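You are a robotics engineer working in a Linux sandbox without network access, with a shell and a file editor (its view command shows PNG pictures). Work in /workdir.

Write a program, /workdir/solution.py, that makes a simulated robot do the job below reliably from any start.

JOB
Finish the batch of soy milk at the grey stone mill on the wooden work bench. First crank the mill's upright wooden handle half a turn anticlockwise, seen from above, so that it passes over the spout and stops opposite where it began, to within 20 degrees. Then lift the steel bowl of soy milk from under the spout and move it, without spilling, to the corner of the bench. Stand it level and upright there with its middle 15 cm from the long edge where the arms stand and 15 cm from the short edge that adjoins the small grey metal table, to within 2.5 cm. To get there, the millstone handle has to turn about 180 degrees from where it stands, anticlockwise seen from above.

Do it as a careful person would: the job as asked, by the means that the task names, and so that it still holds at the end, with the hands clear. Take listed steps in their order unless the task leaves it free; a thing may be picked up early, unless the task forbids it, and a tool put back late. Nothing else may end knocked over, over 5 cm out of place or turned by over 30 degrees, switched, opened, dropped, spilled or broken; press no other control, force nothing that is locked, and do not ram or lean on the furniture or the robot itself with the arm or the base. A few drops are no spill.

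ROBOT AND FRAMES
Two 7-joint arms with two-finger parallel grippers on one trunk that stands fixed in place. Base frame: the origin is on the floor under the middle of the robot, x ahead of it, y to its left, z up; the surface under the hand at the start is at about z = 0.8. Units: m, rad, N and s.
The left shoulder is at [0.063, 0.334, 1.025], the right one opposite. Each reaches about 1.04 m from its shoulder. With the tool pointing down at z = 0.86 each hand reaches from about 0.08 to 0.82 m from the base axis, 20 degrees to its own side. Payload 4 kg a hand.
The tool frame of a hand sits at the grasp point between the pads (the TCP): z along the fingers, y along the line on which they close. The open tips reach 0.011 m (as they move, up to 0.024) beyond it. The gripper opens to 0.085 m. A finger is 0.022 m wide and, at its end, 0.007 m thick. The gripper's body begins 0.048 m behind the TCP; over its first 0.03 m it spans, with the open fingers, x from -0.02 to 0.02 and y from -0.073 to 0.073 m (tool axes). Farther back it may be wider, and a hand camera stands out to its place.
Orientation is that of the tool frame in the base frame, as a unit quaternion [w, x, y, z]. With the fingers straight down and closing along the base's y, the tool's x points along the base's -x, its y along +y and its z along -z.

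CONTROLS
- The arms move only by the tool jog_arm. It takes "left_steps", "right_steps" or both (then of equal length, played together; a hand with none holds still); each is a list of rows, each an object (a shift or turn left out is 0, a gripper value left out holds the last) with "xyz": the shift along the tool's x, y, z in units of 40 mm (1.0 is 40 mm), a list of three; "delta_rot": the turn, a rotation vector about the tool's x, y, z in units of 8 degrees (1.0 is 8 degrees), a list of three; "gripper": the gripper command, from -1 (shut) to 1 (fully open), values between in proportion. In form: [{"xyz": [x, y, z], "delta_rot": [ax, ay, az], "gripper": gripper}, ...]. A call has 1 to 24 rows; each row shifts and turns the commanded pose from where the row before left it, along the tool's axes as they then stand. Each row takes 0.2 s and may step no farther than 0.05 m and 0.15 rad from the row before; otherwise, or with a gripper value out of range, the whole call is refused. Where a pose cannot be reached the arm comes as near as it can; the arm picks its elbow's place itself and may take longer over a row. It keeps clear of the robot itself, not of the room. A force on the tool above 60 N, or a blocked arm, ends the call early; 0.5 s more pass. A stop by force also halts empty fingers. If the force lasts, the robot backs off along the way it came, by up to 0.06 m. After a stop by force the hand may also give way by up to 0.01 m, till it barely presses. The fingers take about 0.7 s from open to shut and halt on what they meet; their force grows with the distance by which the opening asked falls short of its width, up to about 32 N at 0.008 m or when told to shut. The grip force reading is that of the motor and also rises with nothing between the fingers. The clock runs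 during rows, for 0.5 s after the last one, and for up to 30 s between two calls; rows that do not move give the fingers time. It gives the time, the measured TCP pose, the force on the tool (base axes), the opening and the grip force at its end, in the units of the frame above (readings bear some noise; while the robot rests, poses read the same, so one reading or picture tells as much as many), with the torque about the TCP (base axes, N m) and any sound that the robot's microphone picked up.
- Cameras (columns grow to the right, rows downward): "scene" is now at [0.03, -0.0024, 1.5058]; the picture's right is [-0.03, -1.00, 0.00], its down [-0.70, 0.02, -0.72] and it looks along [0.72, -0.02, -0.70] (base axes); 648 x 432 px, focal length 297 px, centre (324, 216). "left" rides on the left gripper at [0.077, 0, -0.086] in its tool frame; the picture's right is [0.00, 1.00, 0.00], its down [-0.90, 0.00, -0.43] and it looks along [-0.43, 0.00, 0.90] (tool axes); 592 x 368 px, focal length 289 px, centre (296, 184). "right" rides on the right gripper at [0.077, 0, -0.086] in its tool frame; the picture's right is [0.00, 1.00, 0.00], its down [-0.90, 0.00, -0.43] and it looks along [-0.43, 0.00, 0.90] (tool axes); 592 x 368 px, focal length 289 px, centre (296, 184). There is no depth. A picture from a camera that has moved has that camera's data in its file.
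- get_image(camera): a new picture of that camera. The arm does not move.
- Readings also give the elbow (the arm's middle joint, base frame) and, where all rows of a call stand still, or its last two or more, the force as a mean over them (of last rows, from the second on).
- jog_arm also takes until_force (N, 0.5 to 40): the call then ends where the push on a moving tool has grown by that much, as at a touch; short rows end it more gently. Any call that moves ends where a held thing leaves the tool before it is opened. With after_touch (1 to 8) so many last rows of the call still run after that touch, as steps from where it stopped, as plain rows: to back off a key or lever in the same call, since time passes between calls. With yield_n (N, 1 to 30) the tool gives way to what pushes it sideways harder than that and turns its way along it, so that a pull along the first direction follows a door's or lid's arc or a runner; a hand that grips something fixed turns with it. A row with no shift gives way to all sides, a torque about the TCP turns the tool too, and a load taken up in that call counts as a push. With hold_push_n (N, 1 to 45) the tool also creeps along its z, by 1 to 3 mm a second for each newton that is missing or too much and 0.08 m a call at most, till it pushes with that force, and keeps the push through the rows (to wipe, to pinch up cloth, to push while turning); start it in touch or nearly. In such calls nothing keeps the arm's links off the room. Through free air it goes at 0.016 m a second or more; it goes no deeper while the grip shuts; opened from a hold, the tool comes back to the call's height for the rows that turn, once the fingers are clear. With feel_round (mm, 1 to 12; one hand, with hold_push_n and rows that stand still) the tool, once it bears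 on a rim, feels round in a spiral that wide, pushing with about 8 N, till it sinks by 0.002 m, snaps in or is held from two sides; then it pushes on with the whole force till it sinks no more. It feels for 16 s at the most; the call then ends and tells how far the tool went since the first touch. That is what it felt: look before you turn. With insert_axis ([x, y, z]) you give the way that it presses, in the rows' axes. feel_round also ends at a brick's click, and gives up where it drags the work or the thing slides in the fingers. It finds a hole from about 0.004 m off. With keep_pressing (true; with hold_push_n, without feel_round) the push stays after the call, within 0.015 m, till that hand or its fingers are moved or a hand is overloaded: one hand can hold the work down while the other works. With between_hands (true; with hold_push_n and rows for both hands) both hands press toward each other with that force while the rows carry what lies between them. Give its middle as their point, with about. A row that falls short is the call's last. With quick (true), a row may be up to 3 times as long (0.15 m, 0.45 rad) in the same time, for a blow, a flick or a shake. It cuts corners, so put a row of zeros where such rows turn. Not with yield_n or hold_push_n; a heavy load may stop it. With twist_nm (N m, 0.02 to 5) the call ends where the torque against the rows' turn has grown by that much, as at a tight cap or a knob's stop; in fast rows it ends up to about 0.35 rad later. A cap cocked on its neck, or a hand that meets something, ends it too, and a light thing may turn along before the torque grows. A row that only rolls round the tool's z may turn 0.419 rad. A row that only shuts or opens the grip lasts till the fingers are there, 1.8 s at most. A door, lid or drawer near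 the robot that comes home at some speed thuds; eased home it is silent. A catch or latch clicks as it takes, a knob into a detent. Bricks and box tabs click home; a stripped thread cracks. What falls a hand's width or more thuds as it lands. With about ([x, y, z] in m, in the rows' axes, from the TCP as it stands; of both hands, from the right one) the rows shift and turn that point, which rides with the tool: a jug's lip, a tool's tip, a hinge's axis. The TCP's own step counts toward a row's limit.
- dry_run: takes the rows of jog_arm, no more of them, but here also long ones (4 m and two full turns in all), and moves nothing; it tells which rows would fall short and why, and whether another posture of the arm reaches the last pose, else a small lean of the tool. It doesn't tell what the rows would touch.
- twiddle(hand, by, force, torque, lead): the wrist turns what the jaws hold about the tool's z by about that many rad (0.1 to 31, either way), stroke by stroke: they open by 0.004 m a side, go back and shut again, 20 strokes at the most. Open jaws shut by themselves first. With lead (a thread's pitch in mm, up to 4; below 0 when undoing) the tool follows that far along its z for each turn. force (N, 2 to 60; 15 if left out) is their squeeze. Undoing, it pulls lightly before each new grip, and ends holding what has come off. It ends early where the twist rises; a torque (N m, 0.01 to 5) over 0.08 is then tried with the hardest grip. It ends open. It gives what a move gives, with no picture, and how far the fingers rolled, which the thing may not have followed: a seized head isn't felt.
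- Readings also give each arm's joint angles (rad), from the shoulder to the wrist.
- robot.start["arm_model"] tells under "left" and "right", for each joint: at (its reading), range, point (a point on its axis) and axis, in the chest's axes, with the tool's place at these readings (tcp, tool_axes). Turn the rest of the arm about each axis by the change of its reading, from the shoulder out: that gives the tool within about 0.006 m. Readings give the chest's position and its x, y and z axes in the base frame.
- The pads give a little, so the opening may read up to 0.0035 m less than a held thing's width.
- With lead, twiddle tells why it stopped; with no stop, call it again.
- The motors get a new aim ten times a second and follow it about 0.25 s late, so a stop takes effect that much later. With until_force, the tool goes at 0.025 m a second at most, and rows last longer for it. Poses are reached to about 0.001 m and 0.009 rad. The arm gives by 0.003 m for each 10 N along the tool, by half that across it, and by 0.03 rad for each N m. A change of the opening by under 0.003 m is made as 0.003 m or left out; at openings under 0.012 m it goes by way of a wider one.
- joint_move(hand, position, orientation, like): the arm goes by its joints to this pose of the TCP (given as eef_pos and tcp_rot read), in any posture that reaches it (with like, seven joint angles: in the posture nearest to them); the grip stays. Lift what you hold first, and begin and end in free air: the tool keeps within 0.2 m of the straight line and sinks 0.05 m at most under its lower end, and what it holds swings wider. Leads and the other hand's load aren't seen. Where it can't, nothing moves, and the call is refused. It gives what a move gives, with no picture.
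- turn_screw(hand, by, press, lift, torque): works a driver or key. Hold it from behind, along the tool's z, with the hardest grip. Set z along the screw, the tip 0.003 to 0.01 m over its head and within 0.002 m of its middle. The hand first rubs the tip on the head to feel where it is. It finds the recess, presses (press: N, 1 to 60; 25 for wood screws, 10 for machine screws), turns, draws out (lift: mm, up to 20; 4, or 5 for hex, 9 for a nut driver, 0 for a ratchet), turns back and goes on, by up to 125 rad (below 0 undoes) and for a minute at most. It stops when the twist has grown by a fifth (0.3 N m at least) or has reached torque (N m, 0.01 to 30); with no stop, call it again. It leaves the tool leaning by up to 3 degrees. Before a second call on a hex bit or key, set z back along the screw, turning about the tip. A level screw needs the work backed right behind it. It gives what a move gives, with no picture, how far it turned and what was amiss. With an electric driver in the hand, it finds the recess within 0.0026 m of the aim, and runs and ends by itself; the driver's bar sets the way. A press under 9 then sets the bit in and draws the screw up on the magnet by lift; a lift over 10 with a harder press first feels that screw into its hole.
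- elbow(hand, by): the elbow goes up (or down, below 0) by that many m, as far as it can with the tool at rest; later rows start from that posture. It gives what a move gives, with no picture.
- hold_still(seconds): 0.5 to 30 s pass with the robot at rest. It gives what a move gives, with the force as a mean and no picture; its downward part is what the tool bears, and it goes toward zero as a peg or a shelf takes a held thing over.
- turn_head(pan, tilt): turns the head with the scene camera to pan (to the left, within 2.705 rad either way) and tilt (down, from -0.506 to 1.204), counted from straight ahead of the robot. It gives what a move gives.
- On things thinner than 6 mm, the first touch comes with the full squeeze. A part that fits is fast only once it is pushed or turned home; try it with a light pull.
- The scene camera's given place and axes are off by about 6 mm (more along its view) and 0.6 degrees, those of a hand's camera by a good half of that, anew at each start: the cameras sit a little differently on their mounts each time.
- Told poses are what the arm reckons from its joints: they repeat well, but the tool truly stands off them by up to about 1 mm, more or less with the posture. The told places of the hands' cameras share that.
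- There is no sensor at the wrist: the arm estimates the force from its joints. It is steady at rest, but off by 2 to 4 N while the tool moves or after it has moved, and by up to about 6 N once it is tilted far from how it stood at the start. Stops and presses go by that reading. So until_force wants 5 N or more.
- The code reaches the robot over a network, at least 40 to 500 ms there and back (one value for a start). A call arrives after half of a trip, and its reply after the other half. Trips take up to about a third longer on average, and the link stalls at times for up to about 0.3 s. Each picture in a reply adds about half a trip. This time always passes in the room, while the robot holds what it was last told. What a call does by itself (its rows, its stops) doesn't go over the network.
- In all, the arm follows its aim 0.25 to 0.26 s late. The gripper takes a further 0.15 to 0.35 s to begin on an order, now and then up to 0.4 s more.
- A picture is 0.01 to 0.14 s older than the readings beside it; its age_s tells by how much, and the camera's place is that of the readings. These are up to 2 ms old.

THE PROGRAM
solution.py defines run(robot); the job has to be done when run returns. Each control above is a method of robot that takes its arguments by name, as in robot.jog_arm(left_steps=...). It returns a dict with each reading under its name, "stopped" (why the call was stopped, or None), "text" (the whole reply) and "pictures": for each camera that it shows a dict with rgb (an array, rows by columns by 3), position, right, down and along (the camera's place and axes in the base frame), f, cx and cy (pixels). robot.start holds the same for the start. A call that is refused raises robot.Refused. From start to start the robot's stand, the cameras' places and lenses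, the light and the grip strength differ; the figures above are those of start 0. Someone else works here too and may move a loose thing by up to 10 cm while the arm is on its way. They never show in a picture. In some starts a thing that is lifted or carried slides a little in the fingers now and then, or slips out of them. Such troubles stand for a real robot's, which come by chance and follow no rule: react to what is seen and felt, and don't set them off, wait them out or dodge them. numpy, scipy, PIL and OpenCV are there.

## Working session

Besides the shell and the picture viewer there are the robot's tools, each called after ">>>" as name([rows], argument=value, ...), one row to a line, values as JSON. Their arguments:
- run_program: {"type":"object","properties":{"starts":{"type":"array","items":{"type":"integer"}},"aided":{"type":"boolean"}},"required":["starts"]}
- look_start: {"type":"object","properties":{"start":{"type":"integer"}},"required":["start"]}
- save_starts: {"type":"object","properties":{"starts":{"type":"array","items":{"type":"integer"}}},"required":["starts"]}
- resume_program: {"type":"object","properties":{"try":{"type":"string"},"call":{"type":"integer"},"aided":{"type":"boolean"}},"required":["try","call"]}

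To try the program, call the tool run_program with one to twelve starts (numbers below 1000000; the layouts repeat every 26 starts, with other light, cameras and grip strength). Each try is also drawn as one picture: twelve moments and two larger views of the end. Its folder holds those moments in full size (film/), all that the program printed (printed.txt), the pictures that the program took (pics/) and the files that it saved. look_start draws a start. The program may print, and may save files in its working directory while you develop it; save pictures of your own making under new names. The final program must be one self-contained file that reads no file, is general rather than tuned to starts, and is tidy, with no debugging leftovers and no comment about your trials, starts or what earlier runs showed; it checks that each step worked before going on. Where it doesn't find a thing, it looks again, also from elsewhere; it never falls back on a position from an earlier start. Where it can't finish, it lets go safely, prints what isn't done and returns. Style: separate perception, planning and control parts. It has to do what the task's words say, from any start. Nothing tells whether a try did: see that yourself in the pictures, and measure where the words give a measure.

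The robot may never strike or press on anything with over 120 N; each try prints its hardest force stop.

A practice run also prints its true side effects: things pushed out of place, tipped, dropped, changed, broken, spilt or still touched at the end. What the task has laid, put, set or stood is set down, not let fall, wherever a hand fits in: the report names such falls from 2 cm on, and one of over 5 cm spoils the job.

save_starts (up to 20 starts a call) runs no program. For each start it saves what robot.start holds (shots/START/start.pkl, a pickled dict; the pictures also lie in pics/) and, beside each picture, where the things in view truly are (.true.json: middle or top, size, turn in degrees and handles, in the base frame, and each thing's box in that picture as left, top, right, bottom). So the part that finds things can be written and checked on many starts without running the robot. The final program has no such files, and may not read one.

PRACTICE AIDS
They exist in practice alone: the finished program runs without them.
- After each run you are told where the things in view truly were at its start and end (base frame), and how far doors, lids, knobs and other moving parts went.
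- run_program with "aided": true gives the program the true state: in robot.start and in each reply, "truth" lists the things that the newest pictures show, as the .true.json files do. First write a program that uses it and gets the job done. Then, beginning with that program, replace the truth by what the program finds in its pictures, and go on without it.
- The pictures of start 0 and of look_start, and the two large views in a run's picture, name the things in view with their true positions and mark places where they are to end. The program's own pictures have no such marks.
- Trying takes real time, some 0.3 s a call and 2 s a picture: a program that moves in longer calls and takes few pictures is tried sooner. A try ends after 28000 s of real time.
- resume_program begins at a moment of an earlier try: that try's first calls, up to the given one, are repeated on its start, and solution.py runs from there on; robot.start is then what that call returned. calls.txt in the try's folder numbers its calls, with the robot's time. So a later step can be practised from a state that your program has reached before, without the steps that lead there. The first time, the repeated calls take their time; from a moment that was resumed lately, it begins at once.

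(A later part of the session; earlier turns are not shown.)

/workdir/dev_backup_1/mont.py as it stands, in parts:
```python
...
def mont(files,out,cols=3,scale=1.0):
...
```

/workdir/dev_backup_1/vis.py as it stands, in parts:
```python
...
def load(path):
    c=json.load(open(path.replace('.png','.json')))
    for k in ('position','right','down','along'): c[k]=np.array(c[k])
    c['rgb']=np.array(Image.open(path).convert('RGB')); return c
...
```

>>> run_program(starts=[45001,56012,67023,78034,89045,90056,101067,212078,323089,434090,545101,656112])

```text
start 45001: the program ran to its end; ended at 130 s after 76 calls; force stops 0; side effects: none; picture: runs/017_start45001/film.png
truly, at the start (base frame, m): millstone handle middle [0.925, -0.255, 1.044], turned to 180.0 degrees (shut 0.0, open 360.0); steel noodle bowl middle [0.68, -0.26, 0.856], turned 90.0 degrees; hand vacuum power button middle [0.406, 0.05, 0.897], slid to -0.0 (shut 0.0, open 0.002); hand vacuum middle [0.486, 0.05, 0.821], turned -180.0 degrees
truly, at the end (base frame, m): millstone handle middle [0.925, -0.264, 1.044], turned to 357.1 degrees (shut 0.0, open 360.0); steel noodle bowl middle [0.401, -0.203, 0.84], turned 90.0 degrees; hand vacuum power button middle [0.406, 0.05, 0.897], slid to -0.0 (shut 0.0, open 0.002)
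truly, parts that move: millstone handle turns from 0 (shut) to 360 (open) degrees: 180 at the start, 180 to 357.1 on the way, 357.1 at the end; hand vacuum power button slides from 0 (shut) to 2 (open) mm: -0 at the start, -0 to -0 on the way, -0 at the end; can crusher lever turns from 0 (shut) to 100 (open) degrees: -0 at the start, -0 to -0 on the way, -0 at the end; tofu press lever turns from 0 (shut) to 85 (open) degrees: -0 at the start, -0 to -0 on the way, -0 at the end
handle turned by 178 degrees
the hold on the bowl is not sure; setting it down
bowl stands level, 6 mm from its place

start 56012: the program ran to its end; ended at 112 s after 57 calls; force stops 0; side effects: none; picture: runs/017_start56012/film.png
truly, at the start (base frame, m): millstone handle middle [0.925, -0.255, 1.044], turned to 180.0 degrees (shut 0.0, open 360.0); steel noodle bowl middle [0.68, -0.26, 0.856], turned 90.0 degrees; hand vacuum power button middle [0.406, 0.05, 0.897], slid to -0.0 (shut 0.0, open 0.002); hand vacuum middle [0.486, 0.05, 0.821], turned -180.0 degrees
truly, at the end (base frame, m): millstone handle middle [0.925, -0.265, 1.044], turned to 356.8 degrees (shut 0.0, open 360.0); steel noodle bowl middle [0.4, -0.205, 0.84], turned 90.0 degrees; hand vacuum power button middle [0.406, 0.05, 0.897], slid to -0.0 (shut 0.0, open 0.002)
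truly, parts that move: millstone handle turns from 0 (shut) to 360 (open) degrees: 180 at the start, 180 to 356.8 on the way, 356.8 at the end; hand vacuum power button slides from 0 (shut) to 2 (open) mm: -0 at the start, -0 to -0 on the way, -0 at the end; can crusher lever turns from 0 (shut) to 100 (open) degrees: -0 at the start, -0 to -0 on the way, -0 at the end; juice press lever turns from 0 (shut) to 85 (open) degrees: -0 at the start, -0 to -0 on the way, -0 at the end
handle turned by 177 degrees
bowl stands level, 4 mm from its place

start 67023: the program ran to its end; ended at 109 s after 57 calls; force stops 0; side effects: none; picture: runs/017_start67023/film.png
truly, at the start (base frame, m): millstone handle middle [0.925, -0.255, 1.044], turned to 180.0 degrees (shut 0.0, open 360.0); steel noodle bowl middle [0.68, -0.26, 0.856], turned 90.0 degrees; hand vacuum power button middle [0.406, 0.05, 0.897], slid to -0.0 (shut 0.0, open 0.002); hand vacuum middle [0.486, 0.05, 0.821], turned 180.0 degrees
truly, at the end (base frame, m): millstone handle middle [0.925, -0.265, 1.044], turned to 357.3 degrees (shut 0.0, open 360.0); steel noodle bowl middle [0.401, -0.208, 0.84], turned 90.0 degrees; hand vacuum power button middle [0.406, 0.05, 0.897], slid to -0.0 (shut 0.0, open 0.002)
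truly, parts that move: millstone handle turns from 0 (shut) to 360 (open) degrees: 180 at the start, 180 to 357.3 on the way, 357.3 at the end; hand vacuum power button slides from 0 (shut) to 2 (open) mm: -0 at the start, -0 to -0 on the way, -0 at the end; can crusher lever turns from 0 (shut) to 100 (open) degrees: -0 at the start, -0 to -0 on the way, -0 at the end; juice press lever turns from 0 (shut) to 85 (open) degrees: -0 at the start, -0 to -0 on the way, -0 at the end; tofu press lever turns from 0 (shut) to 85 (open) degrees: -0 at the start, -0 to -0 on the way, -0 at the end
handle turned by 176 degrees
bowl stands level, 4 mm from its place

start 78034: the program ran to its end; ended at 132 s after 76 calls; force stops 0; side effects: none; picture: runs/017_start78034/film.png
truly, at the start (base frame, m): millstone handle middle [0.925, -0.255, 1.044], turned to 180.0 degrees (shut 0.0, open 360.0); steel noodle bowl middle [0.68, -0.26, 0.856], turned 90.0 degrees; hand vacuum power button middle [0.406, 0.05, 0.897], slid to -0.0 (shut 0.0, open 0.002); hand vacuum middle [0.486, 0.05, 0.821], turned -180.0 degrees
truly, at the end (base frame, m): millstone handle middle [0.925, -0.265, 1.044], turned to 354.5 degrees (shut 0.0, open 360.0); steel noodle bowl middle [0.4, -0.2, 0.84], turned 90.0 degrees; hand vacuum power button middle [0.406, 0.05, 0.897], slid to -0.0 (shut 0.0, open 0.002)
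truly, parts that move: millstone handle turns from 0 (shut) to 360 (open) degrees: 180 at the start, 180 to 354.5 on the way, 354.5 at the end; hand vacuum power button slides from 0 (shut) to 2 (open) mm: -0 at the start, -0 to -0 on the way, -0 at the end; can crusher lever turns from 0 (shut) to 100 (open) degrees: -0 at the start, -0 to -0 on the way, -0 at the end; tofu press lever turns from 0 (shut) to 85 (open) degrees: -0 at the start, -0 to -0 on the way, -0 at the end
handle turned by 177 degrees
the hold on the bowl is not sure; setting it down
bowl stands level, 1 mm from its place

start 89045: the program ran to its end; ended at 153 s after 76 calls; force stops 0; side effects: none; picture: runs/017_start89045/film.png
truly, at the start (base frame, m): millstone handle middle [0.925, -0.255, 1.044], turned to 180.0 degrees (shut 0.0, open 360.0); steel noodle bowl middle [0.68, -0.26, 0.856], turned 90.0 degrees; hand vacuum power button middle [0.406, 0.05, 0.897], slid to -0.0 (shut 0.0, open 0.002); hand vacuum middle [0.486, 0.05, 0.821], turned -180.0 degrees
truly, at the end (base frame, m): millstone handle middle [0.925, -0.265, 1.044], turned to 356.8 degrees (shut 0.0, open 360.0); steel noodle bowl middle [0.403, -0.202, 0.84], turned 90.0 degrees; hand vacuum power button middle [0.406, 0.05, 0.897], slid to -0.0 (shut 0.0, open 0.002)
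truly, parts that move: millstone handle turns from 0 (shut) to 360 (open) degrees: 180 at the start, 180 to 356.8 on the way, 356.8 at the end; hand vacuum power button slides from 0 (shut) to 2 (open) mm: -0 at the start, -0 to -0 on the way, -0 at the end; tofu press lever turns from 0 (shut) to 85 (open) degrees: -0 at the start, -0 to -0 on the way, -0 at the end; can crusher lever turns from 0 (shut) to 100 (open) degrees: -0 at the start, -0 to -0 on the way, -0 at the end
handle turned by 174 degrees
the hold on the bowl is not sure; setting it down
bowl stands level, 5 mm from its place

start 90056: the program ran to its end; ended at 126 s after 57 calls; force stops 0; side effects: none; picture: runs/017_start90056/film.png
truly, at the start (base frame, m): millstone handle middle [0.925, -0.305, 1.044], turned to 180.0 degrees (shut 0.0, open 360.0); steel noodle bowl middle [0.68, -0.31, 0.856], turned 90.0 degrees; hand vacuum power button middle [0.406, 0.0, 0.897], slid to -0.0 (shut 0.0, open 0.002); hand vacuum middle [0.486, 0.0, 0.821], turned -180.0 degrees
truly, at the end (base frame, m): millstone handle middle [0.925, -0.314, 1.044], turned to 355.6 degrees (shut 0.0, open 360.0); steel noodle bowl middle [0.401, -0.256, 0.84], turned 90.0 degrees; hand vacuum power button middle [0.406, 0.0, 0.897], slid to -0.0 (shut 0.0, open 0.002)
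truly, parts that move: millstone handle turns from 0 (shut) to 360 (open) degrees: 180 at the start, 180 to 355.6 on the way, 355.6 at the end; hand vacuum power button slides from 0 (shut) to 2 (open) mm: -0 at the start, -0 to -0 on the way, -0 at the end; can crusher lever turns from 0 (shut) to 100 (open) degrees: -0 at the start, -0 to -0 on the way, -0 at the end; juice press lever turns from 0 (shut) to 85 (open) degrees: -0 at the start, -0 to -0 on the way, -0 at the end
handle turned by 178 degrees
bowl stands level, 5 mm from its place

start 101067: the program ran to its end; ended at 107 s after 57 calls; force stops 0; side effects: none; picture: runs/017_start101067/film.png
truly, at the start (base frame, m): millstone handle middle [0.925, -0.255, 1.044], turned to 180.0 degrees (shut 0.0, open 360.0); steel noodle bowl middle [0.68, -0.26, 0.856], turned 90.0 degrees; hand vacuum power button middle [0.406, 0.05, 0.897], slid to -0.0 (shut 0.0, open 0.002); hand vacuum middle [0.486, 0.05, 0.821], turned -180.0 degrees
truly, at the end (base frame, m): millstone handle middle [0.925, -0.265, 1.044], turned to 354.3 degrees (shut 0.0, open 360.0); steel noodle bowl middle [0.399, -0.201, 0.84], turned 90.0 degrees; hand vacuum power button middle [0.406, 0.05, 0.897], slid to -0.0 (shut 0.0, open 0.002)
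truly, parts that move: millstone handle turns from 0 (shut) to 360 (open) degrees: 180 at the start, 180 to 354.3 on the way, 354.3 at the end; hand vacuum power button slides from 0 (shut) to 2 (open) mm: -0 at the start, -0 to -0 on the way, -0 at the end; can crusher lever turns from 0 (shut) to 100 (open) degrees: -0 at the start, -0 to -0 on the way, -0 at the end; juice press lever turns from 0 (shut) to 85 (open) degrees: -0 at the start, -0 to -0 on the way, -0 at the end
handle turned by 177 degrees
bowl stands level, 1 mm from its place

start 212078: the program ran to its end; ended at 110 s after 57 calls; force stops 0; side effects: none; picture: runs/017_start212078/film.png
truly, at the start (base frame, m): millstone handle middle [0.925, -0.255, 1.044], turned to 180.0 degrees (shut 0.0, open 360.0); steel noodle bowl middle [0.68, -0.26, 0.856], turned 90.0 degrees; hand vacuum power button middle [0.406, 0.05, 0.897], slid to -0.0 (shut 0.0, open 0.002); hand vacuum middle [0.486, 0.05, 0.821], turned -180.0 degrees
truly, at the end (base frame, m): millstone handle middle [0.925, -0.264, 1.044], turned to 360.7 degrees (shut 0.0, open 360.0); steel noodle bowl middle [0.402, -0.198, 0.84], turned 90.0 degrees; hand vacuum power button middle [0.406, 0.05, 0.897], slid to -0.0 (shut 0.0, open 0.002)
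truly, parts that move: millstone handle turns from 0 (shut) to 360 (open) degrees: 180 at the start, 180 to 360.7 on the way, 360.7 at the end; hand vacuum power button slides from 0 (shut) to 2 (open) mm: -0 at the start, -0 to -0 on the way, -0 at the end; can crusher lever turns from 0 (shut) to 100 (open) degrees: -0 at the start, -0 to -0 on the way, -0 at the end; tofu press lever turns from 0 (shut) to 85 (open) degrees: -0 at the start, -0 to -0 on the way, -0 at the end
handle turned by 179 degrees
bowl stands level, 5 mm from its place

start 323089: the program ran to its end; ended at 124 s after 57 calls; force stops 0; side effects: none; picture: runs/017_start323089/film.png
truly, at the start (base frame, m): millstone handle middle [0.925, -0.305, 1.044], turned to 180.0 degrees (shut 0.0, open 360.0); steel noodle bowl middle [0.68, -0.31, 0.856], turned 90.0 degrees; hand vacuum power button middle [0.406, 0.0, 0.897], slid to -0.0 (shut 0.0, open 0.002); hand vacuum middle [0.486, 0.0, 0.821], turned -180.0 degrees
truly, at the end (base frame, m): millstone handle middle [0.925, -0.314, 1.044], turned to 357.9 degrees (shut 0.0, open 360.0); steel noodle bowl middle [0.404, -0.247, 0.84], turned 90.0 degrees; hand vacuum power button middle [0.406, 0.0, 0.897], slid to -0.0 (shut 0.0, open 0.002)
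truly, parts that move: millstone handle turns from 0 (shut) to 360 (open) degrees: 180 at the start, 180 to 357.9 on the way, 357.9 at the end; hand vacuum power button slides from 0 (shut) to 2 (open) mm: -0 at the start, -0 to -0 on the way, -0 at the end; can crusher lever turns from 0 (shut) to 100 (open) degrees: -0 at the start, -0 to -0 on the way, -0 at the end; tofu press lever turns from 0 (shut) to 85 (open) degrees: -0 at the start, -0 to -0 on the way, -0 at the end
handle turned by 177 degrees
bowl stands level, 4 mm from its place

start 434090: the program ran to its end; ended at 110 s after 57 calls; force stops 0; side effects: none; picture: runs/017_start434090/film.png
truly, at the start (base frame, m): millstone handle middle [0.925, -0.255, 1.044], turned to 180.0 degrees (shut 0.0, open 360.0); steel noodle bowl middle [0.68, -0.26, 0.856], turned 90.0 degrees; hand vacuum power button middle [0.406, 0.05, 0.897], slid to -0.0 (shut 0.0, open 0.002)
truly, at the end (base frame, m): millstone handle middle [0.925, -0.265, 1.044], turned to 355.8 degrees (shut 0.0, open 360.0); steel noodle bowl middle [0.402, -0.202, 0.84], turned 90.0 degrees; hand vacuum power button middle [0.406, 0.05, 0.897], slid to -0.0 (shut 0.0, open 0.002)
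truly, parts that move: millstone handle turns from 0 (shut) to 360 (open) degrees: 180 at the start, 180 to 355.8 on the way, 355.8 at the end; hand vacuum power button slides from 0 (shut) to 2 (open) mm: -0 at the start, -0 to -0 on the way, -0 at the end; can crusher lever turns from 0 (shut) to 100 (open) degrees: -0 at the start, -0 to -0 on the way, -0 at the end; tofu press lever turns from 0 (shut) to 85 (open) degrees: -0 at the start, -0 to -0 on the way, -0 at the end
handle turned by 177 degrees
bowl stands level, 2 mm from its place

start 545101: the program ran to its end; ended at 119 s after 57 calls; force stops 0; side effects: none; picture: runs/017_start545101/film.png
truly, at the start (base frame, m): millstone handle middle [0.925, -0.255, 1.044], turned to 180.0 degrees (shut 0.0, open 360.0); steel noodle bowl middle [0.68, -0.26, 0.856], turned 90.0 degrees; hand vacuum power button middle [0.406, 0.05, 0.897], slid to -0.0 (shut 0.0, open 0.002); hand vacuum middle [0.486, 0.05, 0.821], turned -180.0 degrees
truly, at the end (base frame, m): millstone handle middle [0.925, -0.264, 1.044], turned to 356.9 degrees (shut 0.0, open 360.0); steel noodle bowl middle [0.401, -0.203, 0.84], turned 90.0 degrees; hand vacuum power button middle [0.406, 0.05, 0.897], slid to -0.0 (shut 0.0, open 0.002)
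truly, parts that move: millstone handle turns from 0 (shut) to 360 (open) degrees: 180 at the start, 180 to 356.9 on the way, 356.9 at the end; hand vacuum power button slides from 0 (shut) to 2 (open) mm: -0 at the start, -0 to -0 on the way, -0 at the end; can crusher lever turns from 0 (shut) to 100 (open) degrees: -0 at the start, -0 to -0 on the way, -0 at the end; juice press lever turns from 0 (shut) to 85 (open) degrees: -0 at the start, -0 to -0 on the way, -0 at the end
handle turned by 177 degrees
bowl stands level, 1 mm from its place

start 656112: the program ran to its end; ended at 108 s after 57 calls; force stops 0; side effects: none; picture: runs/017_start656112/film.png
truly, at the start (base frame, m): millstone handle middle [0.925, -0.255, 1.044], turned to 180.0 degrees (shut 0.0, open 360.0); steel noodle bowl middle [0.68, -0.26, 0.856], turned 90.0 degrees; hand vacuum power button middle [0.406, 0.05, 0.897], slid to -0.0 (shut 0.0, open 0.002); hand vacuum middle [0.486, 0.05, 0.821], turned -180.0 degrees
truly, at the end (base frame, m): millstone handle middle [0.925, -0.265, 1.044], turned to 357.7 degrees (shut 0.0, open 360.0); steel noodle bowl middle [0.4, -0.204, 0.84], turned 90.0 degrees; hand vacuum power button middle [0.406, 0.05, 0.897], slid to -0.0 (shut 0.0, open 0.002)
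truly, parts that move: millstone handle turns from 0 (shut) to 360 (open) degrees: 180 at the start, 180 to 357.7 on the way, 357.7 at the end; hand vacuum power button slides from 0 (shut) to 2 (open) mm: -0 at the start, -0 to -0 on the way, -0 at the end; can crusher lever turns from 0 (shut) to 100 (open) degrees: -0 at the start, -0 to -0 on the way, -0 at the end; tofu press lever turns from 0 (shut) to 85 (open) degrees: -0 at the start, -0 to -0 on the way, -0 at the end
handle turned by 177 degrees
bowl stands level, 1 mm from its place
```

>>> run_program(starts=[27,28,29,30,31,32,33,34,35,36,37,38])

```text
start 27: the program ran to its end; ended at 101 s after 57 calls; force stops 0; side effects: none; picture: runs/018_start27/film.png
truly, at the start (base frame, m): millstone handle middle [0.925, -0.305, 1.044], turned to 180.0 degrees (shut 0.0, open 360.0); steel noodle bowl middle [0.68, -0.31, 0.856], turned 90.0 degrees; hand vacuum power button middle [0.406, 0.0, 0.897], slid to -0.0 (shut 0.0, open 0.002); hand vacuum middle [0.486, 0.0, 0.821], turned -180.0 degrees
truly, at the end (base frame, m): millstone handle middle [0.925, -0.314, 1.044], turned to 357.1 degrees (shut 0.0, open 360.0); steel noodle bowl middle [0.401, -0.253, 0.84], turned 90.0 degrees; hand vacuum power button middle [0.406, 0.0, 0.897], slid to -0.0 (shut 0.0, open 0.002)
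truly, parts that move: millstone handle turns from 0 (shut) to 360 (open) degrees: 180 at the start, 180 to 357.1 on the way, 357.1 at the end; hand vacuum power button slides from 0 (shut) to 2 (open) mm: -0 at the start, -0 to -0 on the way, -0 at the end; tofu press lever turns from 0 (shut) to 85 (open) degrees: -0 at the start, -0 to -0 on the way, -0 at the end; can crusher lever turns from 0 (shut) to 100 (open) degrees: -0 at the start, -0 to -0 on the way, -0 at the end
handle turned by 177 degrees
bowl stands level, 2 mm from its place

start 28: the program ran to its end; ended at 107 s after 57 calls; force stops 0; side effects: none; picture: runs/018_start28/film.png
truly, at the start (base frame, m): millstone handle middle [0.925, -0.255, 1.044], turned to 180.0 degrees (shut 0.0, open 360.0); steel noodle bowl middle [0.68, -0.26, 0.856], turned 90.0 degrees; hand vacuum power button middle [0.406, 0.05, 0.897], slid to -0.0 (shut 0.0, open 0.002); hand vacuum middle [0.486, 0.05, 0.821], turned -180.0 degrees
truly, at the end (base frame, m): millstone handle middle [0.924, -0.265, 1.044], turned to 353.7 degrees (shut 0.0, open 360.0); steel noodle bowl middle [0.401, -0.204, 0.84], turned 89.0 degrees; hand vacuum power button middle [0.406, 0.05, 0.897], slid to -0.0 (shut 0.0, open 0.002)
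truly, parts that move: millstone handle turns from 0 (shut) to 360 (open) degrees: 180 at the start, 180 to 353.7 on the way, 353.7 at the end; hand vacuum power button slides from 0 (shut) to 2 (open) mm: -0 at the start, -0 to -0 on the way, -0 at the end; can crusher lever turns from 0 (shut) to 100 (open) degrees: -0 at the start, -0 to -0 on the way, -0 at the end; juice press lever turns from 0 (shut) to 85 (open) degrees: -0 at the start, -0 to -0 on the way, -0 at the end
handle turned by 177 degrees
the hold on the bowl is not sure; setting it down
bowl stands level, 4 mm from its place

start 29: the program ran to its end; ended at 148 s after 75 calls; force stops 0; side effects: none; picture: runs/018_start29/film.png
truly, at the start (base frame, m): millstone handle middle [0.925, -0.205, 1.044], turned to 180.0 degrees (shut 0.0, open 360.0); steel noodle bowl middle [0.68, -0.21, 0.856], turned 90.0 degrees; hand vacuum power button middle [0.406, 0.1, 0.897], slid to -0.0 (shut 0.0, open 0.002); hand vacuum middle [0.486, 0.1, 0.821], turned -180.0 degrees
truly, at the end (base frame, m): millstone handle middle [0.925, -0.215, 1.044], turned to 354.3 degrees (shut 0.0, open 360.0); steel noodle bowl middle [0.4, -0.146, 0.84], turned 90.0 degrees; hand vacuum power button middle [0.406, 0.1, 0.897], slid to -0.0 (shut 0.0, open 0.002)
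truly, parts that move: millstone handle turns from 0 (shut) to 360 (open) degrees: 180 at the start, 180 to 354.3 on the way, 354.3 at the end; hand vacuum power button slides from 0 (shut) to 2 (open) mm: -0 at the start, -0 to -0 on the way, -0 at the end; can crusher lever turns from 0 (shut) to 100 (open) degrees: -0 at the start, -0 to -0 on the way, -0 at the end; tofu press lever turns from 0 (shut) to 85 (open) degrees: -0 at the start, -0 to -0 on the way, -0 at the end
handle turned by 178 degrees
the hold on the bowl is not sure; setting it down
bowl stands level, 3 mm from its place

start 30: the program ran to its end; ended at 120 s after 57 calls; force stops 0; side effects: none; picture: runs/018_start30/film.png
truly, at the start (base frame, m): millstone handle middle [0.925, -0.305, 1.044], turned to 180.0 degrees (shut 0.0, open 360.0); steel noodle bowl middle [0.68, -0.31, 0.856], turned 90.0 degrees; hand vacuum power button middle [0.406, 0.0, 0.897], slid to -0.0 (shut 0.0, open 0.002)
truly, at the end (base frame, m): millstone handle middle [0.925, -0.314, 1.044], turned to 357.7 degrees (shut 0.0, open 360.0); steel noodle bowl middle [0.4, -0.255, 0.84], turned 90.0 degrees; hand vacuum power button middle [0.406, 0.0, 0.897], slid to -0.0 (shut 0.0, open 0.002)
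truly, parts that move: millstone handle turns from 0 (shut) to 360 (open) degrees: 180 at the start, 180 to 357.7 on the way, 357.7 at the end; hand vacuum power button slides from 0 (shut) to 2 (open) mm: -0 at the start, -0 to -0 on the way, -0 at the end; can crusher lever turns from 0 (shut) to 100 (open) degrees: -0 at the start, -0 to -0 on the way, -0 at the end; juice press lever turns from 0 (shut) to 85 (open) degrees: -0 at the start, -0 to -0 on the way, -0 at the end
handle turned by 177 degrees
bowl stands level, 4 mm from its place

start 31: the program ran to its end; ended at 104 s after 57 calls; force stops 0; side effects: none; picture: runs/018_start31/film.png
truly, at the start (base frame, m): millstone handle middle [0.925, -0.255, 1.044], turned to 180.0 degrees (shut 0.0, open 360.0); steel noodle bowl middle [0.68, -0.26, 0.856], turned 90.0 degrees; hand vacuum power button middle [0.406, 0.05, 0.897], slid to -0.0 (shut 0.0, open 0.002); hand vacuum middle [0.486, 0.05, 0.821], turned -180.0 degrees
truly, at the end (base frame, m): millstone handle middle [0.925, -0.264, 1.044], turned to 354.5 degrees (shut 0.0, open 360.0); steel noodle bowl middle [0.4, -0.205, 0.84], turned 90.0 degrees; hand vacuum power button middle [0.406, 0.05, 0.897], slid to -0.0 (shut 0.0, open 0.002)
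truly, parts that move: millstone handle turns from 0 (shut) to 360 (open) degrees: 180 at the start, 180 to 354.5 on the way, 354.5 at the end; hand vacuum power button slides from 0 (shut) to 2 (open) mm: -0 at the start, -0 to -0 on the way, -0 at the end; can crusher lever turns from 0 (shut) to 100 (open) degrees: -0 at the start, -0 to -0 on the way, -0 at the end; tofu press lever turns from 0 (shut) to 85 (open) degrees: -0 at the start, -0 to -0 on the way, -0 at the end
handle turned by 177 degrees
bowl stands level, 4 mm from its place

start 32: the program ran to its end; ended at 127 s after 57 calls; force stops 0; side effects: none; picture: runs/018_start32/film.png
truly, at the start (base frame, m): millstone handle middle [0.925, -0.205, 1.044], turned to 180.0 degrees (shut 0.0, open 360.0); steel noodle bowl middle [0.68, -0.21, 0.856], turned 90.0 degrees; hand vacuum power button middle [0.406, 0.1, 0.897], slid to -0.0 (shut 0.0, open 0.002); hand vacuum middle [0.486, 0.1, 0.821], turned -180.0 degrees
truly, at the end (base frame, m): millstone handle middle [0.925, -0.215, 1.044], turned to 357.1 degrees (shut 0.0, open 360.0); steel noodle bowl middle [0.4, -0.156, 0.84], turned 90.0 degrees; hand vacuum power button middle [0.406, 0.1, 0.897], slid to -0.0 (shut 0.0, open 0.002)
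truly, parts that move: millstone handle turns from 0 (shut) to 360 (open) degrees: 180 at the start, 180 to 357.1 on the way, 357.1 at the end; hand vacuum power button slides from 0 (shut) to 2 (open) mm: -0 at the start, -0 to -0 on the way, -0 at the end; can crusher lever turns from 0 (shut) to 100 (open) degrees: -0 at the start, -0 to -0 on the way, -0 at the end; tofu press lever turns from 0 (shut) to 85 (open) degrees: -0 at the start, -0 to -0 on the way, -0 at the end; juice press lever turns from 0 (shut) to 85 (open) degrees: -0 at the start, -0 to -0 on the way, -0 at the end
handle turned by 178 degrees
bowl stands level, 4 mm from its place

start 33: the program ran to its end; ended at 123 s after 57 calls; force stops 0; side effects: none; picture: runs/018_start33/film.png
truly, at the start (base frame, m): millstone handle middle [0.925, -0.305, 1.044], turned to 180.0 degrees (shut 0.0, open 360.0); steel noodle bowl middle [0.68, -0.31, 0.856], turned 90.0 degrees; hand vacuum power button middle [0.406, 0.0, 0.897], slid to -0.0 (shut 0.0, open 0.002); hand vacuum middle [0.486, 0.0, 0.821], turned -180.0 degrees
truly, at the end (base frame, m): millstone handle middle [0.925, -0.314, 1.044], turned to 357.3 degrees (shut 0.0, open 360.0); steel noodle bowl middle [0.401, -0.251, 0.84], turned 90.0 degrees; hand vacuum power button middle [0.406, 0.0, 0.897], slid to -0.0 (shut 0.0, open 0.002)
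truly, parts that move: millstone handle turns from 0 (shut) to 360 (open) degrees: 180 at the start, 180 to 357.3 on the way, 357.3 at the end; hand vacuum power button slides from 0 (shut) to 2 (open) mm: -0 at the start, -0 to -0 on the way, -0 at the end; tofu press lever turns from 0 (shut) to 85 (open) degrees: -0 at the start, -0 to -0 on the way, -0 at the end; can crusher lever turns from 0 (shut) to 100 (open) degrees: -0 at the start, -0 to -0 on the way, -0 at the end
handle turned by 176 degrees
bowl stands level, 1 mm from its place

start 34: the program ran to its end; ended at 132 s after 57 calls; force stops 0; side effects: none; picture: runs/018_start34/film.png
truly, at the start (base frame, m): millstone handle middle [0.925, -0.255, 1.044], turned to 180.0 degrees (shut 0.0, open 360.0); steel noodle bowl middle [0.68, -0.26, 0.856], turned 90.0 degrees; hand vacuum power button middle [0.406, 0.05, 0.897], slid to -0.0 (shut 0.0, open 0.002); hand vacuum middle [0.486, 0.05, 0.821], turned -180.0 degrees
truly, at the end (base frame, m): millstone handle middle [0.925, -0.265, 1.044], turned to 354.2 degrees (shut 0.0, open 360.0); steel noodle bowl middle [0.401, -0.205, 0.84], turned 90.0 degrees; hand vacuum power button middle [0.406, 0.05, 0.897], slid to -0.0 (shut 0.0, open 0.002)
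truly, parts that move: millstone handle turns from 0 (shut) to 360 (open) degrees: 180 at the start, 180 to 354.2 on the way, 354.2 at the end; hand vacuum power button slides from 0 (shut) to 2 (open) mm: -0 at the start, -0 to -0 on the way, -0 at the end; can crusher lever turns from 0 (shut) to 100 (open) degrees: -0 at the start, -0 to -0 on the way, -0 at the end; juice press lever turns from 0 (shut) to 85 (open) degrees: -0 at the start, -0 to -0 on the way, -0 at the end
handle turned by 177 degrees
bowl stands level, 5 mm from its place

start 35: the program ran to its end; ended at 165 s after 77 calls; force stops 0; side effects: none; picture: runs/018_start35/film.png
truly, at the start (base frame, m): millstone handle middle [0.925, -0.205, 1.044], turned to 180.0 degrees (shut 0.0, open 360.0); steel noodle bowl middle [0.68, -0.21, 0.856], turned 90.0 degrees; hand vacuum power button middle [0.406, 0.1, 0.897], slid to -0.0 (shut 0.0, open 0.002); hand vacuum middle [0.486, 0.1, 0.821], turned -180.0 degrees
truly, at the end (base frame, m): millstone handle middle [0.925, -0.214, 1.044], turned to 356.1 degrees (shut 0.0, open 360.0); steel noodle bowl middle [0.398, -0.156, 0.84], turned 90.0 degrees; hand vacuum power button middle [0.406, 0.1, 0.897], slid to -0.0 (shut 0.0, open 0.002)
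truly, parts that move: millstone handle turns from 0 (shut) to 360 (open) degrees: 180 at the start, 179.9 to 356.1 on the way, 356.1 at the end; hand vacuum power button slides from 0 (shut) to 2 (open) mm: -0 at the start, -0 to -0 on the way, -0 at the end; can crusher lever turns from 0 (shut) to 100 (open) degrees: -0 at the start, -0 to -0 on the way, -0 at the end; tofu press lever turns from 0 (shut) to 85 (open) degrees: -0 at the start, -0 to -0 on the way, -0 at the end
handle turned by 178 degrees
the bowl slipped out of the fingers
bowl stands level, 6 mm from its place

start 36: the program ran to its end; ended at 104 s after 57 calls; force stops 0; side effects: none; picture: runs/018_start36/film.png
truly, at the start (base frame, m): millstone handle middle [0.925, -0.305, 1.044], turned to 180.0 degrees (shut 0.0, open 360.0); steel noodle bowl middle [0.68, -0.31, 0.856], turned 90.0 degrees; hand vacuum power button middle [0.406, 0.0, 0.897], slid to -0.0 (shut 0.0, open 0.002)
truly, at the end (base frame, m): millstone handle middle [0.924, -0.315, 1.044], turned to 353.8 degrees (shut 0.0, open 360.0); steel noodle bowl middle [0.402, -0.252, 0.84], turned 90.0 degrees; hand vacuum power button middle [0.406, 0.0, 0.897], slid to -0.0 (shut 0.0, open 0.002)
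truly, parts that move: millstone handle turns from 0 (shut) to 360 (open) degrees: 180 at the start, 180 to 353.8 on the way, 353.8 at the end; hand vacuum power button slides from 0 (shut) to 2 (open) mm: -0 at the start, -0 to -0 on the way, -0 at the end; can crusher lever turns from 0 (shut) to 100 (open) degrees: -0 at the start, -0 to -0 on the way, -0 at the end; juice press lever turns from 0 (shut) to 85 (open) degrees: -0 at the start, -0 to -0 on the way, -0 at the end
handle turned by 177 degrees
bowl stands level, 2 mm from its place

start 37: the program ran to its end; ended at 113 s after 57 calls; force stops 0; side effects: none; picture: runs/018_start37/film.png
truly, at the start (base frame, m): millstone handle middle [0.925, -0.255, 1.044], turned to 180.0 degrees (shut 0.0, open 360.0); steel noodle bowl middle [0.68, -0.26, 0.856], turned 90.0 degrees; hand vacuum power button middle [0.406, 0.05, 0.897], slid to -0.0 (shut 0.0, open 0.002); hand vacuum middle [0.486, 0.05, 0.821], turned -180.0 degrees
truly, at the end (base frame, m): millstone handle middle [0.925, -0.265, 1.044], turned to 359.0 degrees (shut 0.0, open 360.0); steel noodle bowl middle [0.4, -0.201, 0.84], turned 90.0 degrees; hand vacuum power button middle [0.406, 0.05, 0.897], slid to -0.0 (shut 0.0, open 0.002)
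truly, parts that move: millstone handle turns from 0 (shut) to 360 (open) degrees: 180 at the start, 180 to 359 on the way, 359 at the end; hand vacuum power button slides from 0 (shut) to 2 (open) mm: -0 at the start, -0 to -0 on the way, -0 at the end; can crusher lever turns from 0 (shut) to 100 (open) degrees: -0 at the start, -0 to -0 on the way, -0 at the end; juice press lever turns from 0 (shut) to 85 (open) degrees: -0 at the start, -0 to -0 on the way, -0 at the end
handle turned by 179 degrees
bowl stands level, 1 mm from its place

start 38: the program ran to its end; ended at 117 s after 57 calls; force stops 0; side effects: none; picture: runs/018_start38/film.png
truly, at the start (base frame, m): millstone handle middle [0.925, -0.205, 1.044], turned to 180.0 degrees (shut 0.0, open 360.0); steel noodle bowl middle [0.68, -0.21, 0.856], turned 90.0 degrees; hand vacuum power button middle [0.406, 0.1, 0.897], slid to -0.0 (shut 0.0, open 0.002); hand vacuum middle [0.486, 0.1, 0.821], turned -180.0 degrees
truly, at the end (base frame, m): millstone handle middle [0.925, -0.214, 1.044], turned to 356.0 degrees (shut 0.0, open 360.0); steel noodle bowl middle [0.4, -0.156, 0.84], turned 90.0 degrees; hand vacuum power button middle [0.406, 0.1, 0.897], slid to -0.0 (shut 0.0, open 0.002)
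truly, parts that move: millstone handle turns from 0 (shut) to 360 (open) degrees: 180 at the start, 180 to 356 on the way, 356 at the end; hand vacuum power button slides from 0 (shut) to 2 (open) mm: -0 at the start, -0 to -0 on the way, -0 at the end; can crusher lever turns from 0 (shut) to 100 (open) degrees: -0 at the start, -0 to -0 on the way, -0 at the end; juice press lever turns from 0 (shut) to 85 (open) degrees: -0 at the start, -0 to -0 on the way, -0 at the end
handle turned by 176 degrees
the hold on the bowl is not sure; setting it down
bowl stands level, 5 mm from its place
```

View /workdir/runs/018_start35/film.png

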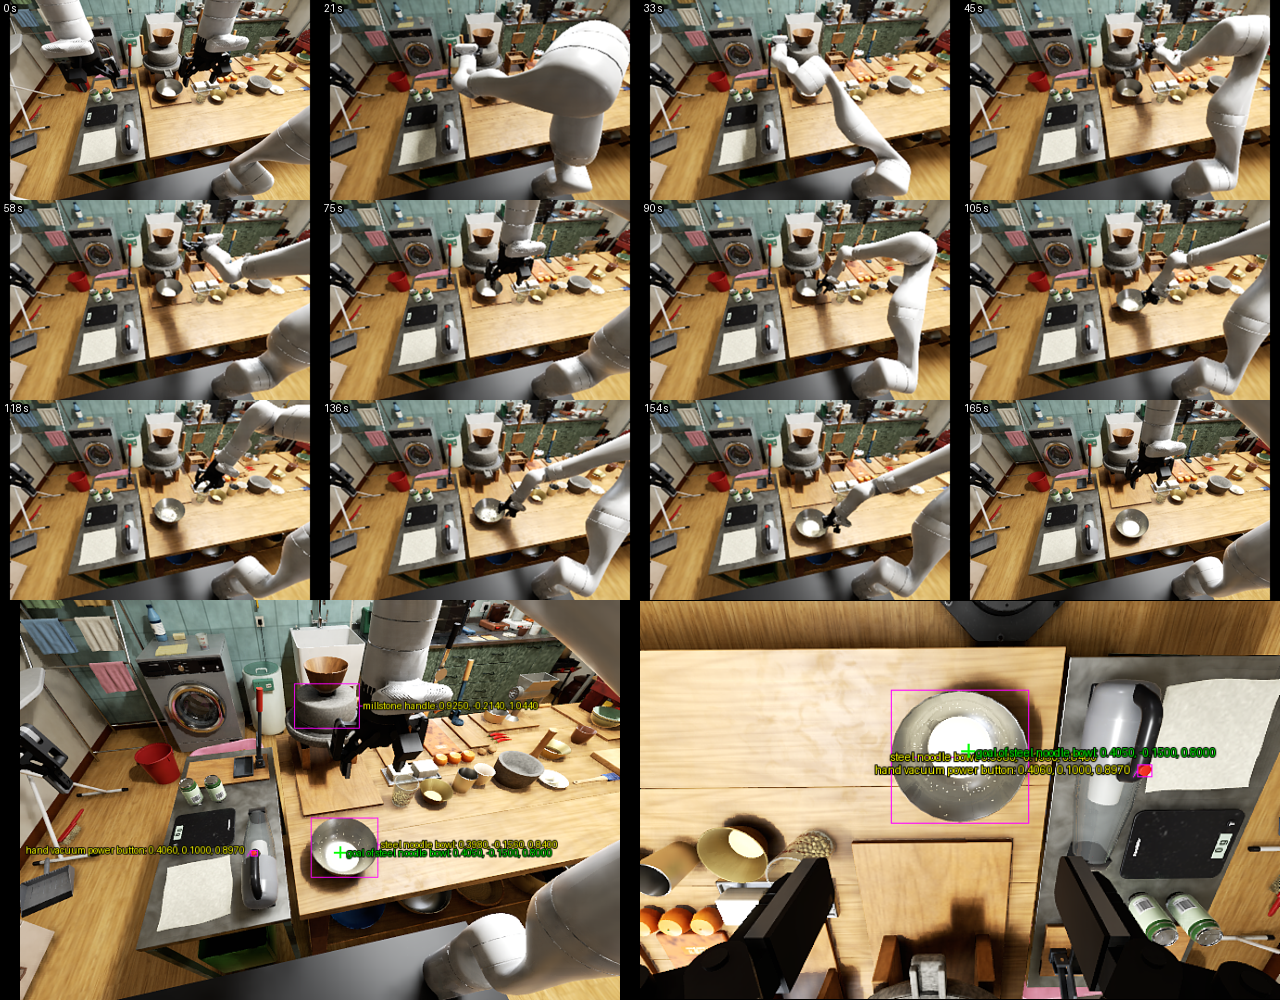

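```bash
cd /workdir && md5sum solution.py && ls runs/018_start35 runs/018_start35/pics && cat runs/018_start35/printed.txt && sed -n 36,77p runs/018_start35/calls.txt | tr '\n' ';' && cat dev/mont.py && grep -l -E "not sure|slipped|not where|did not" runs/01[5-8]_*/printed.txt
```

```text
7e6526d91892bdf28b3d8da3a454ff6a  solution.py
runs/018_start35:
calls.txt
film
film.png
pics
printed.txt
solution.py

runs/018_start35/pics:
000_left.json
000_left.png
000_right.json
000_right.png
000_scene.json
000_scene.png
004_right.json
004_right.png
007_right.json
007_right.png
010_right.json
010_right.png
015_right.json
015_right.png
032_right.json
032_right.png
034_right.json
034_right.png
040_right.json
040_right.png
044_right.json
044_right.png
046_right.json
046_right.png
049_right.json
049_right.png
051_right.json
051_right.png
054_right.json
054_right.png
056_right.json
056_right.png
059_right.json
059_right.png
070_right.json
070_right.png
074_right.json
074_right.png
076_right.json
076_right.png
079_right.json
079_right.png
081_right.json
081_right.png
083_right.json
083_right.png
086_right.json
086_right.png
088_right.json
088_right.png
098_right.json
098_right.png
handle turned by 178 degrees
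the bowl slipped out of the fingers
bowl stands level, 6 mm from its place
36 90.5 s jog_arm;37 91.0 s get_image;38 93.5 s jog_arm;39 94.0 s get_image;40 97.1 s jog_arm;41 97.5 s get_image;42 100.8 s jog_arm;43 101.3 s get_image;44 105.0 s jog_arm;45 105.5 s get_image;46 108.5 s jog_arm;47 110.1 s hold_still;48 111.4 s jog_arm;49 113.2 s jog_arm;50 116.3 s jog_arm;51 117.9 s jog_arm;52 119.5 s jog_arm;53 121.8 s jog_arm;54 122.3 s get_image;55 125.6 s jog_arm;56 128.6 s jog_arm;57 129.0 s get_image;58 131.3 s jog_arm;59 131.8 s get_image;60 135.8 s jog_arm;61 136.5 s get_image;62 139.0 s jog_arm;63 139.5 s get_image;64 142.4 s jog_arm;65 142.9 s get_image;66 145.7 s jog_arm;67 146.3 s get_image;68 149.1 s jog_arm;69 149.6 s get_image;70 152.8 s jog_arm;71 154.1 s jog_arm;72 155.9 s jog_arm;73 158.9 s jog_arm;74 160.6 s jog_arm;75 162.4 s jog_arm;76 164.4 s jog_arm;77 164.8 s get_image;import sys,glob
from PIL import Image, ImageDraw
def mont(files,out,cols=3,scale=1.0):
    ims=[Image.open(f).convert('RGB') for f in files]
    w=int(max(i.width for i in ims)*scale); h=int(max(i.height for i in ims)*scale)
    M=Image.new('RGB',(w*cols,h*((len(ims)+cols-1)//cols)))
    for k,(im,f) in enumerate(zip(ims,files)):
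        im=im.resize((int(im.width*scale),int(im.height*scale)),Image.LANCZOS)
        ImageDraw.Draw(im).text((4,4),'/'.join(f.split('/')[-3:]),fill=(255,0,255))
        M.paste(im,((k%cols)*w,(k//cols)*h))
    M.save(out)
if __name__=='__main__':
    mont(sys.argv[4:],sys.argv[1],int(sys.argv[2]),float(sys.argv[3]))
runs/017_start45001/printed.txt
runs/017_start78034/printed.txt
runs/017_start89045/printed.txt
runs/018_start28/printed.txt
runs/018_start29/printed.txt
runs/018_start35/printed.txt
runs/018_start38/printed.txt
```

```bash
cd /workdir/dev && cat > test14.py <<'E'
import glob,json,re,sys,numpy as np
from mont import mont
files=[]
for d in ['017_start45001','017_start78034','017_start89045','018_start28','018_start29','018_start38']:
    D='/workdir/runs/'+d
    pics=sorted(glob.glob(D+'/pics/*_right.png'))[1:]
    low=[]
    for f in pics:
        j=json.load(open(f[:-4]+'.json')); p=j.get('position')
        low.append((f,p))
    # pictures 10.. are those between the fingers
    seq=[]
    for f,p in low[10:]:
        if p[2]>1.1: break
        seq.append((f,p))
    print(d,[(f[-13:-10],np.round(p,3).tolist()) for f,p in seq])
    files+= [seq[0][0],seq[-2][0],seq[-1][0]]
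mont(files,'/tmp/m14.png',3,0.75)
E
python3 test14.py
```

```text
017_start45001 [('049', [0.572, -0.343, 0.951]), ('051', [0.572, -0.343, 0.974]), ('054', [0.501, -0.328, 0.975]), ('056', [0.431, -0.313, 0.974]), ('059', [0.36, -0.305, 0.98])]
017_start78034 [('049', [0.57, -0.346, 0.956]), ('051', [0.57, -0.347, 0.981]), ('054', [0.5, -0.333, 0.981]), ('056', [0.43, -0.323, 0.992]), ('059', [0.359, -0.306, 0.98])]
017_start89045 [('051', [0.572, -0.341, 0.946]), ('054', [0.573, -0.341, 0.97])]
018_start28 [('049', [0.571, -0.344, 0.952]), ('051', [0.57, -0.344, 0.976]), ('054', [0.5, -0.33, 0.979]), ('057', [0.429, -0.319, 0.988]), ('059', [0.36, -0.304, 0.979]), ('062', [0.29, -0.291, 0.975])]
018_start29 [('050', [0.567, -0.291, 0.957]), ('053', [0.568, -0.292, 0.981]), ('055', [0.496, -0.277, 0.985])]
018_start38 [('051', [0.571, -0.299, 0.949]), ('054', [0.571, -0.298, 0.974]), ('056', [0.501, -0.285, 0.976]), ('059', [0.43, -0.274, 0.98]), ('061', [0.36, -0.258, 0.973]), ('064', [0.29, -0.245, 0.976])]
```

View /tmp/m14.png

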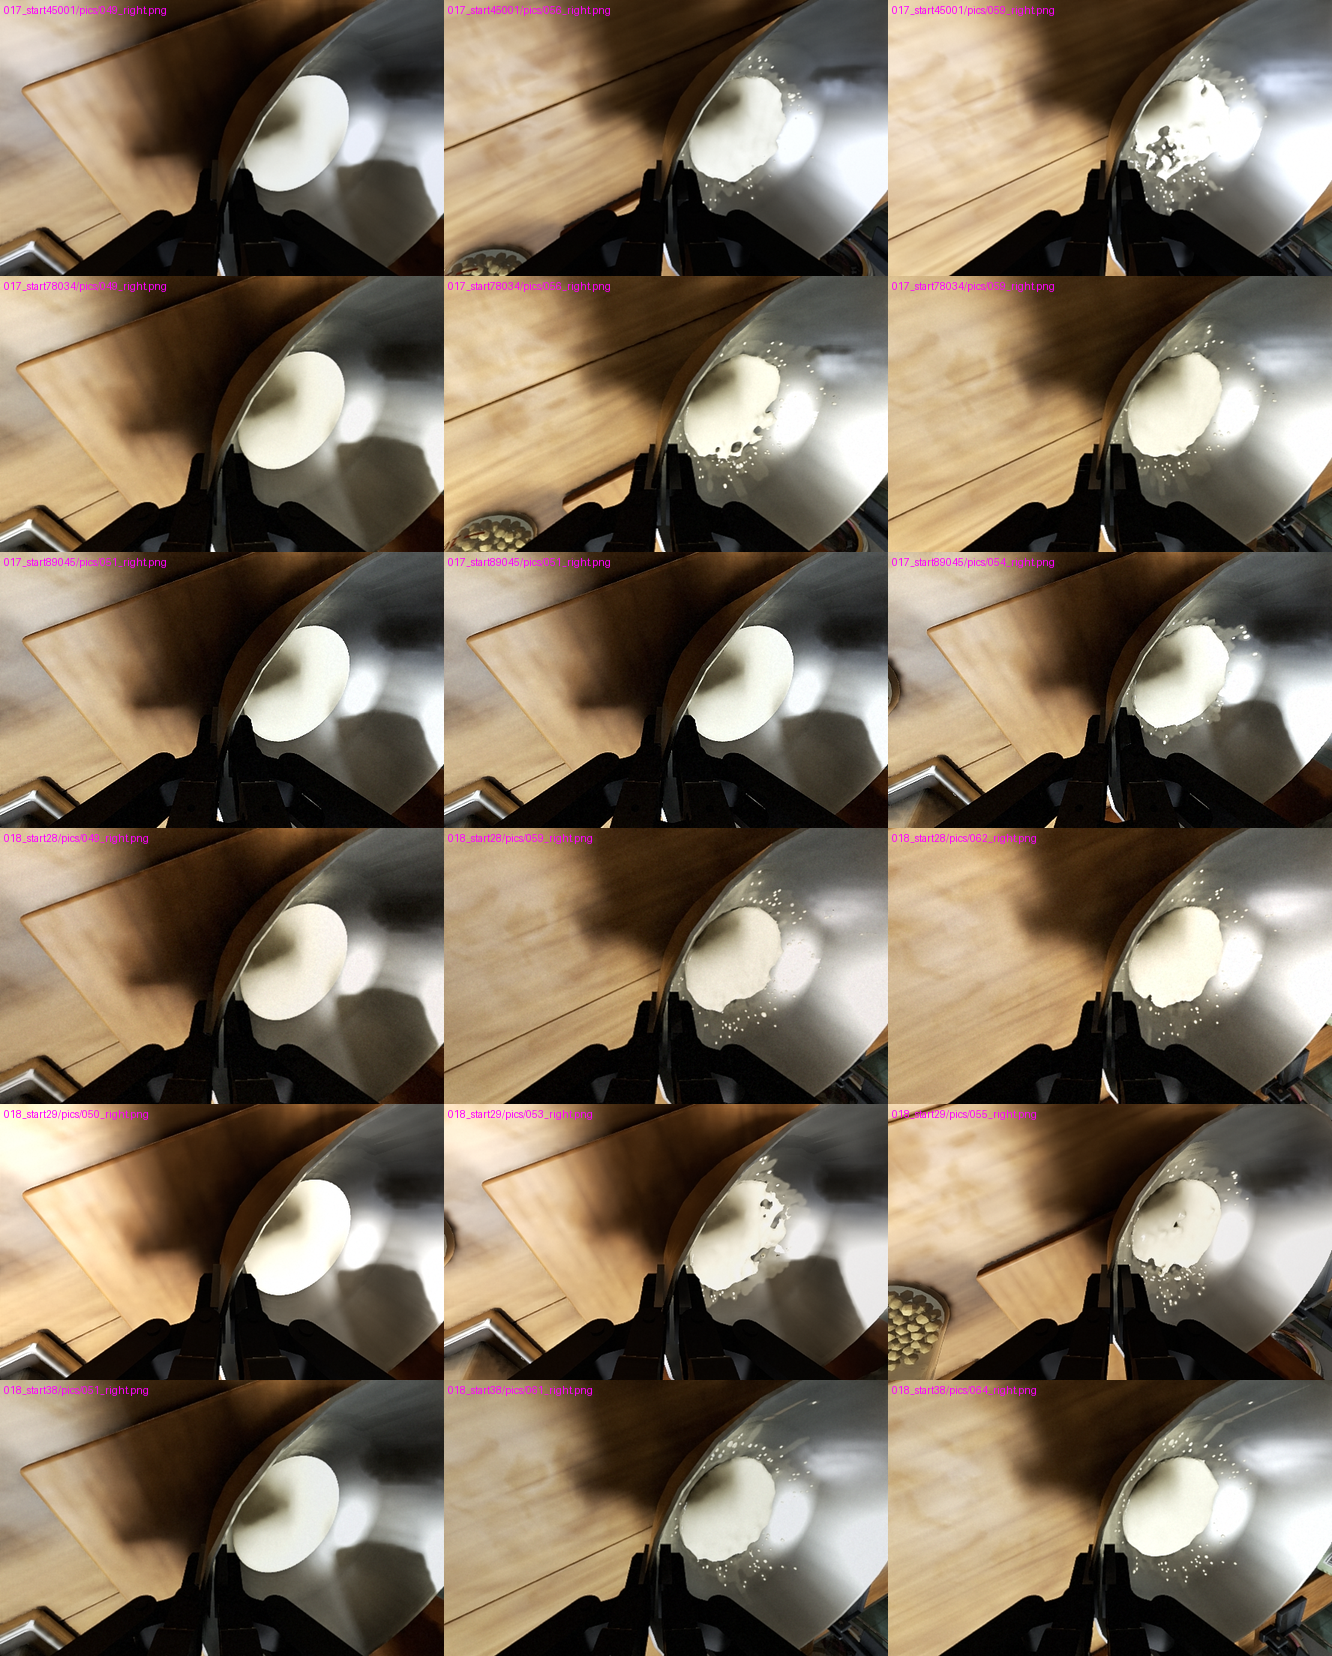

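```bash
cd /workdir && python3 - <<'E'
import glob,hashlib
from PIL import Image, ImageDraw
ds=sorted(d for d in glob.glob('runs/01[678]_start*'))
print(len(ds), {hashlib.md5(open(d+'/solution.py','rb').read()).hexdigest() for d in ds})
M=Image.new('RGB',(6*230,6*230))
for k,d in enumerate(ds):
    f=sorted(glob.glob(d+'/pics/*_right.png'))[-1]
    im=Image.open(f).convert('RGB').crop((225,55,390,220)).resize((230,230),Image.LANCZOS)
    ImageDraw.Draw(im).text((3,3),d.split('start')[1],fill=(255,0,255))
    M.paste(im,((k%6)*230,(k//6)*230))
M.save('/tmp/ends.png')
import numpy as np
# true end values as reported: x, y offset from the goal marker (mm), handle angle
E=[(-3,-4,357.6),(-4,3,356.9),(-5,-3,353.9),(-4,-3,357.1),(-3,-4,355.7),(-3,1,356.1),(-3,-1,358.3),(-3,0,355.1),(-4,-1,356.9),(-5,-2,356.7),(-4,-6,355.1),(2,-4,356.7),
(-4,-3,357.1),(-5,-5,356.8),(-4,-8,357.3),(-5,0,354.5),(-2,-2,356.8),(-4,-6,355.6),(-6,-1,354.3),(-3,2,360.7),(-1,3,357.9),(-3,-2,355.8),(-4,-3,356.9),(-5,-4,357.7),
(-4,-3,357.1),(-4,-4,353.7),(-5,4,354.3),(-5,-5,357.7),(-5,-5,354.5),(-5,-6,357.1),(-4,-1,357.3),(-4,-5,354.2),(-7,-6,356.1),(-3,-2,353.8),(-5,-1,359.0),(-5,-6,356.0)]
E=np.array(E); print(len(E),np.hypot(E[:,0],E[:,1]).max(),np.abs(E[:,2]-360).max())
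E
grep -n -E "pickle|json|truth|harness|devwrap|open\(" solution.py; echo checked
```

```text
36 {'7e6526d91892bdf28b3d8da3a454ff6a'}
36 9.219544457292887 6.300000000000011
checked
```

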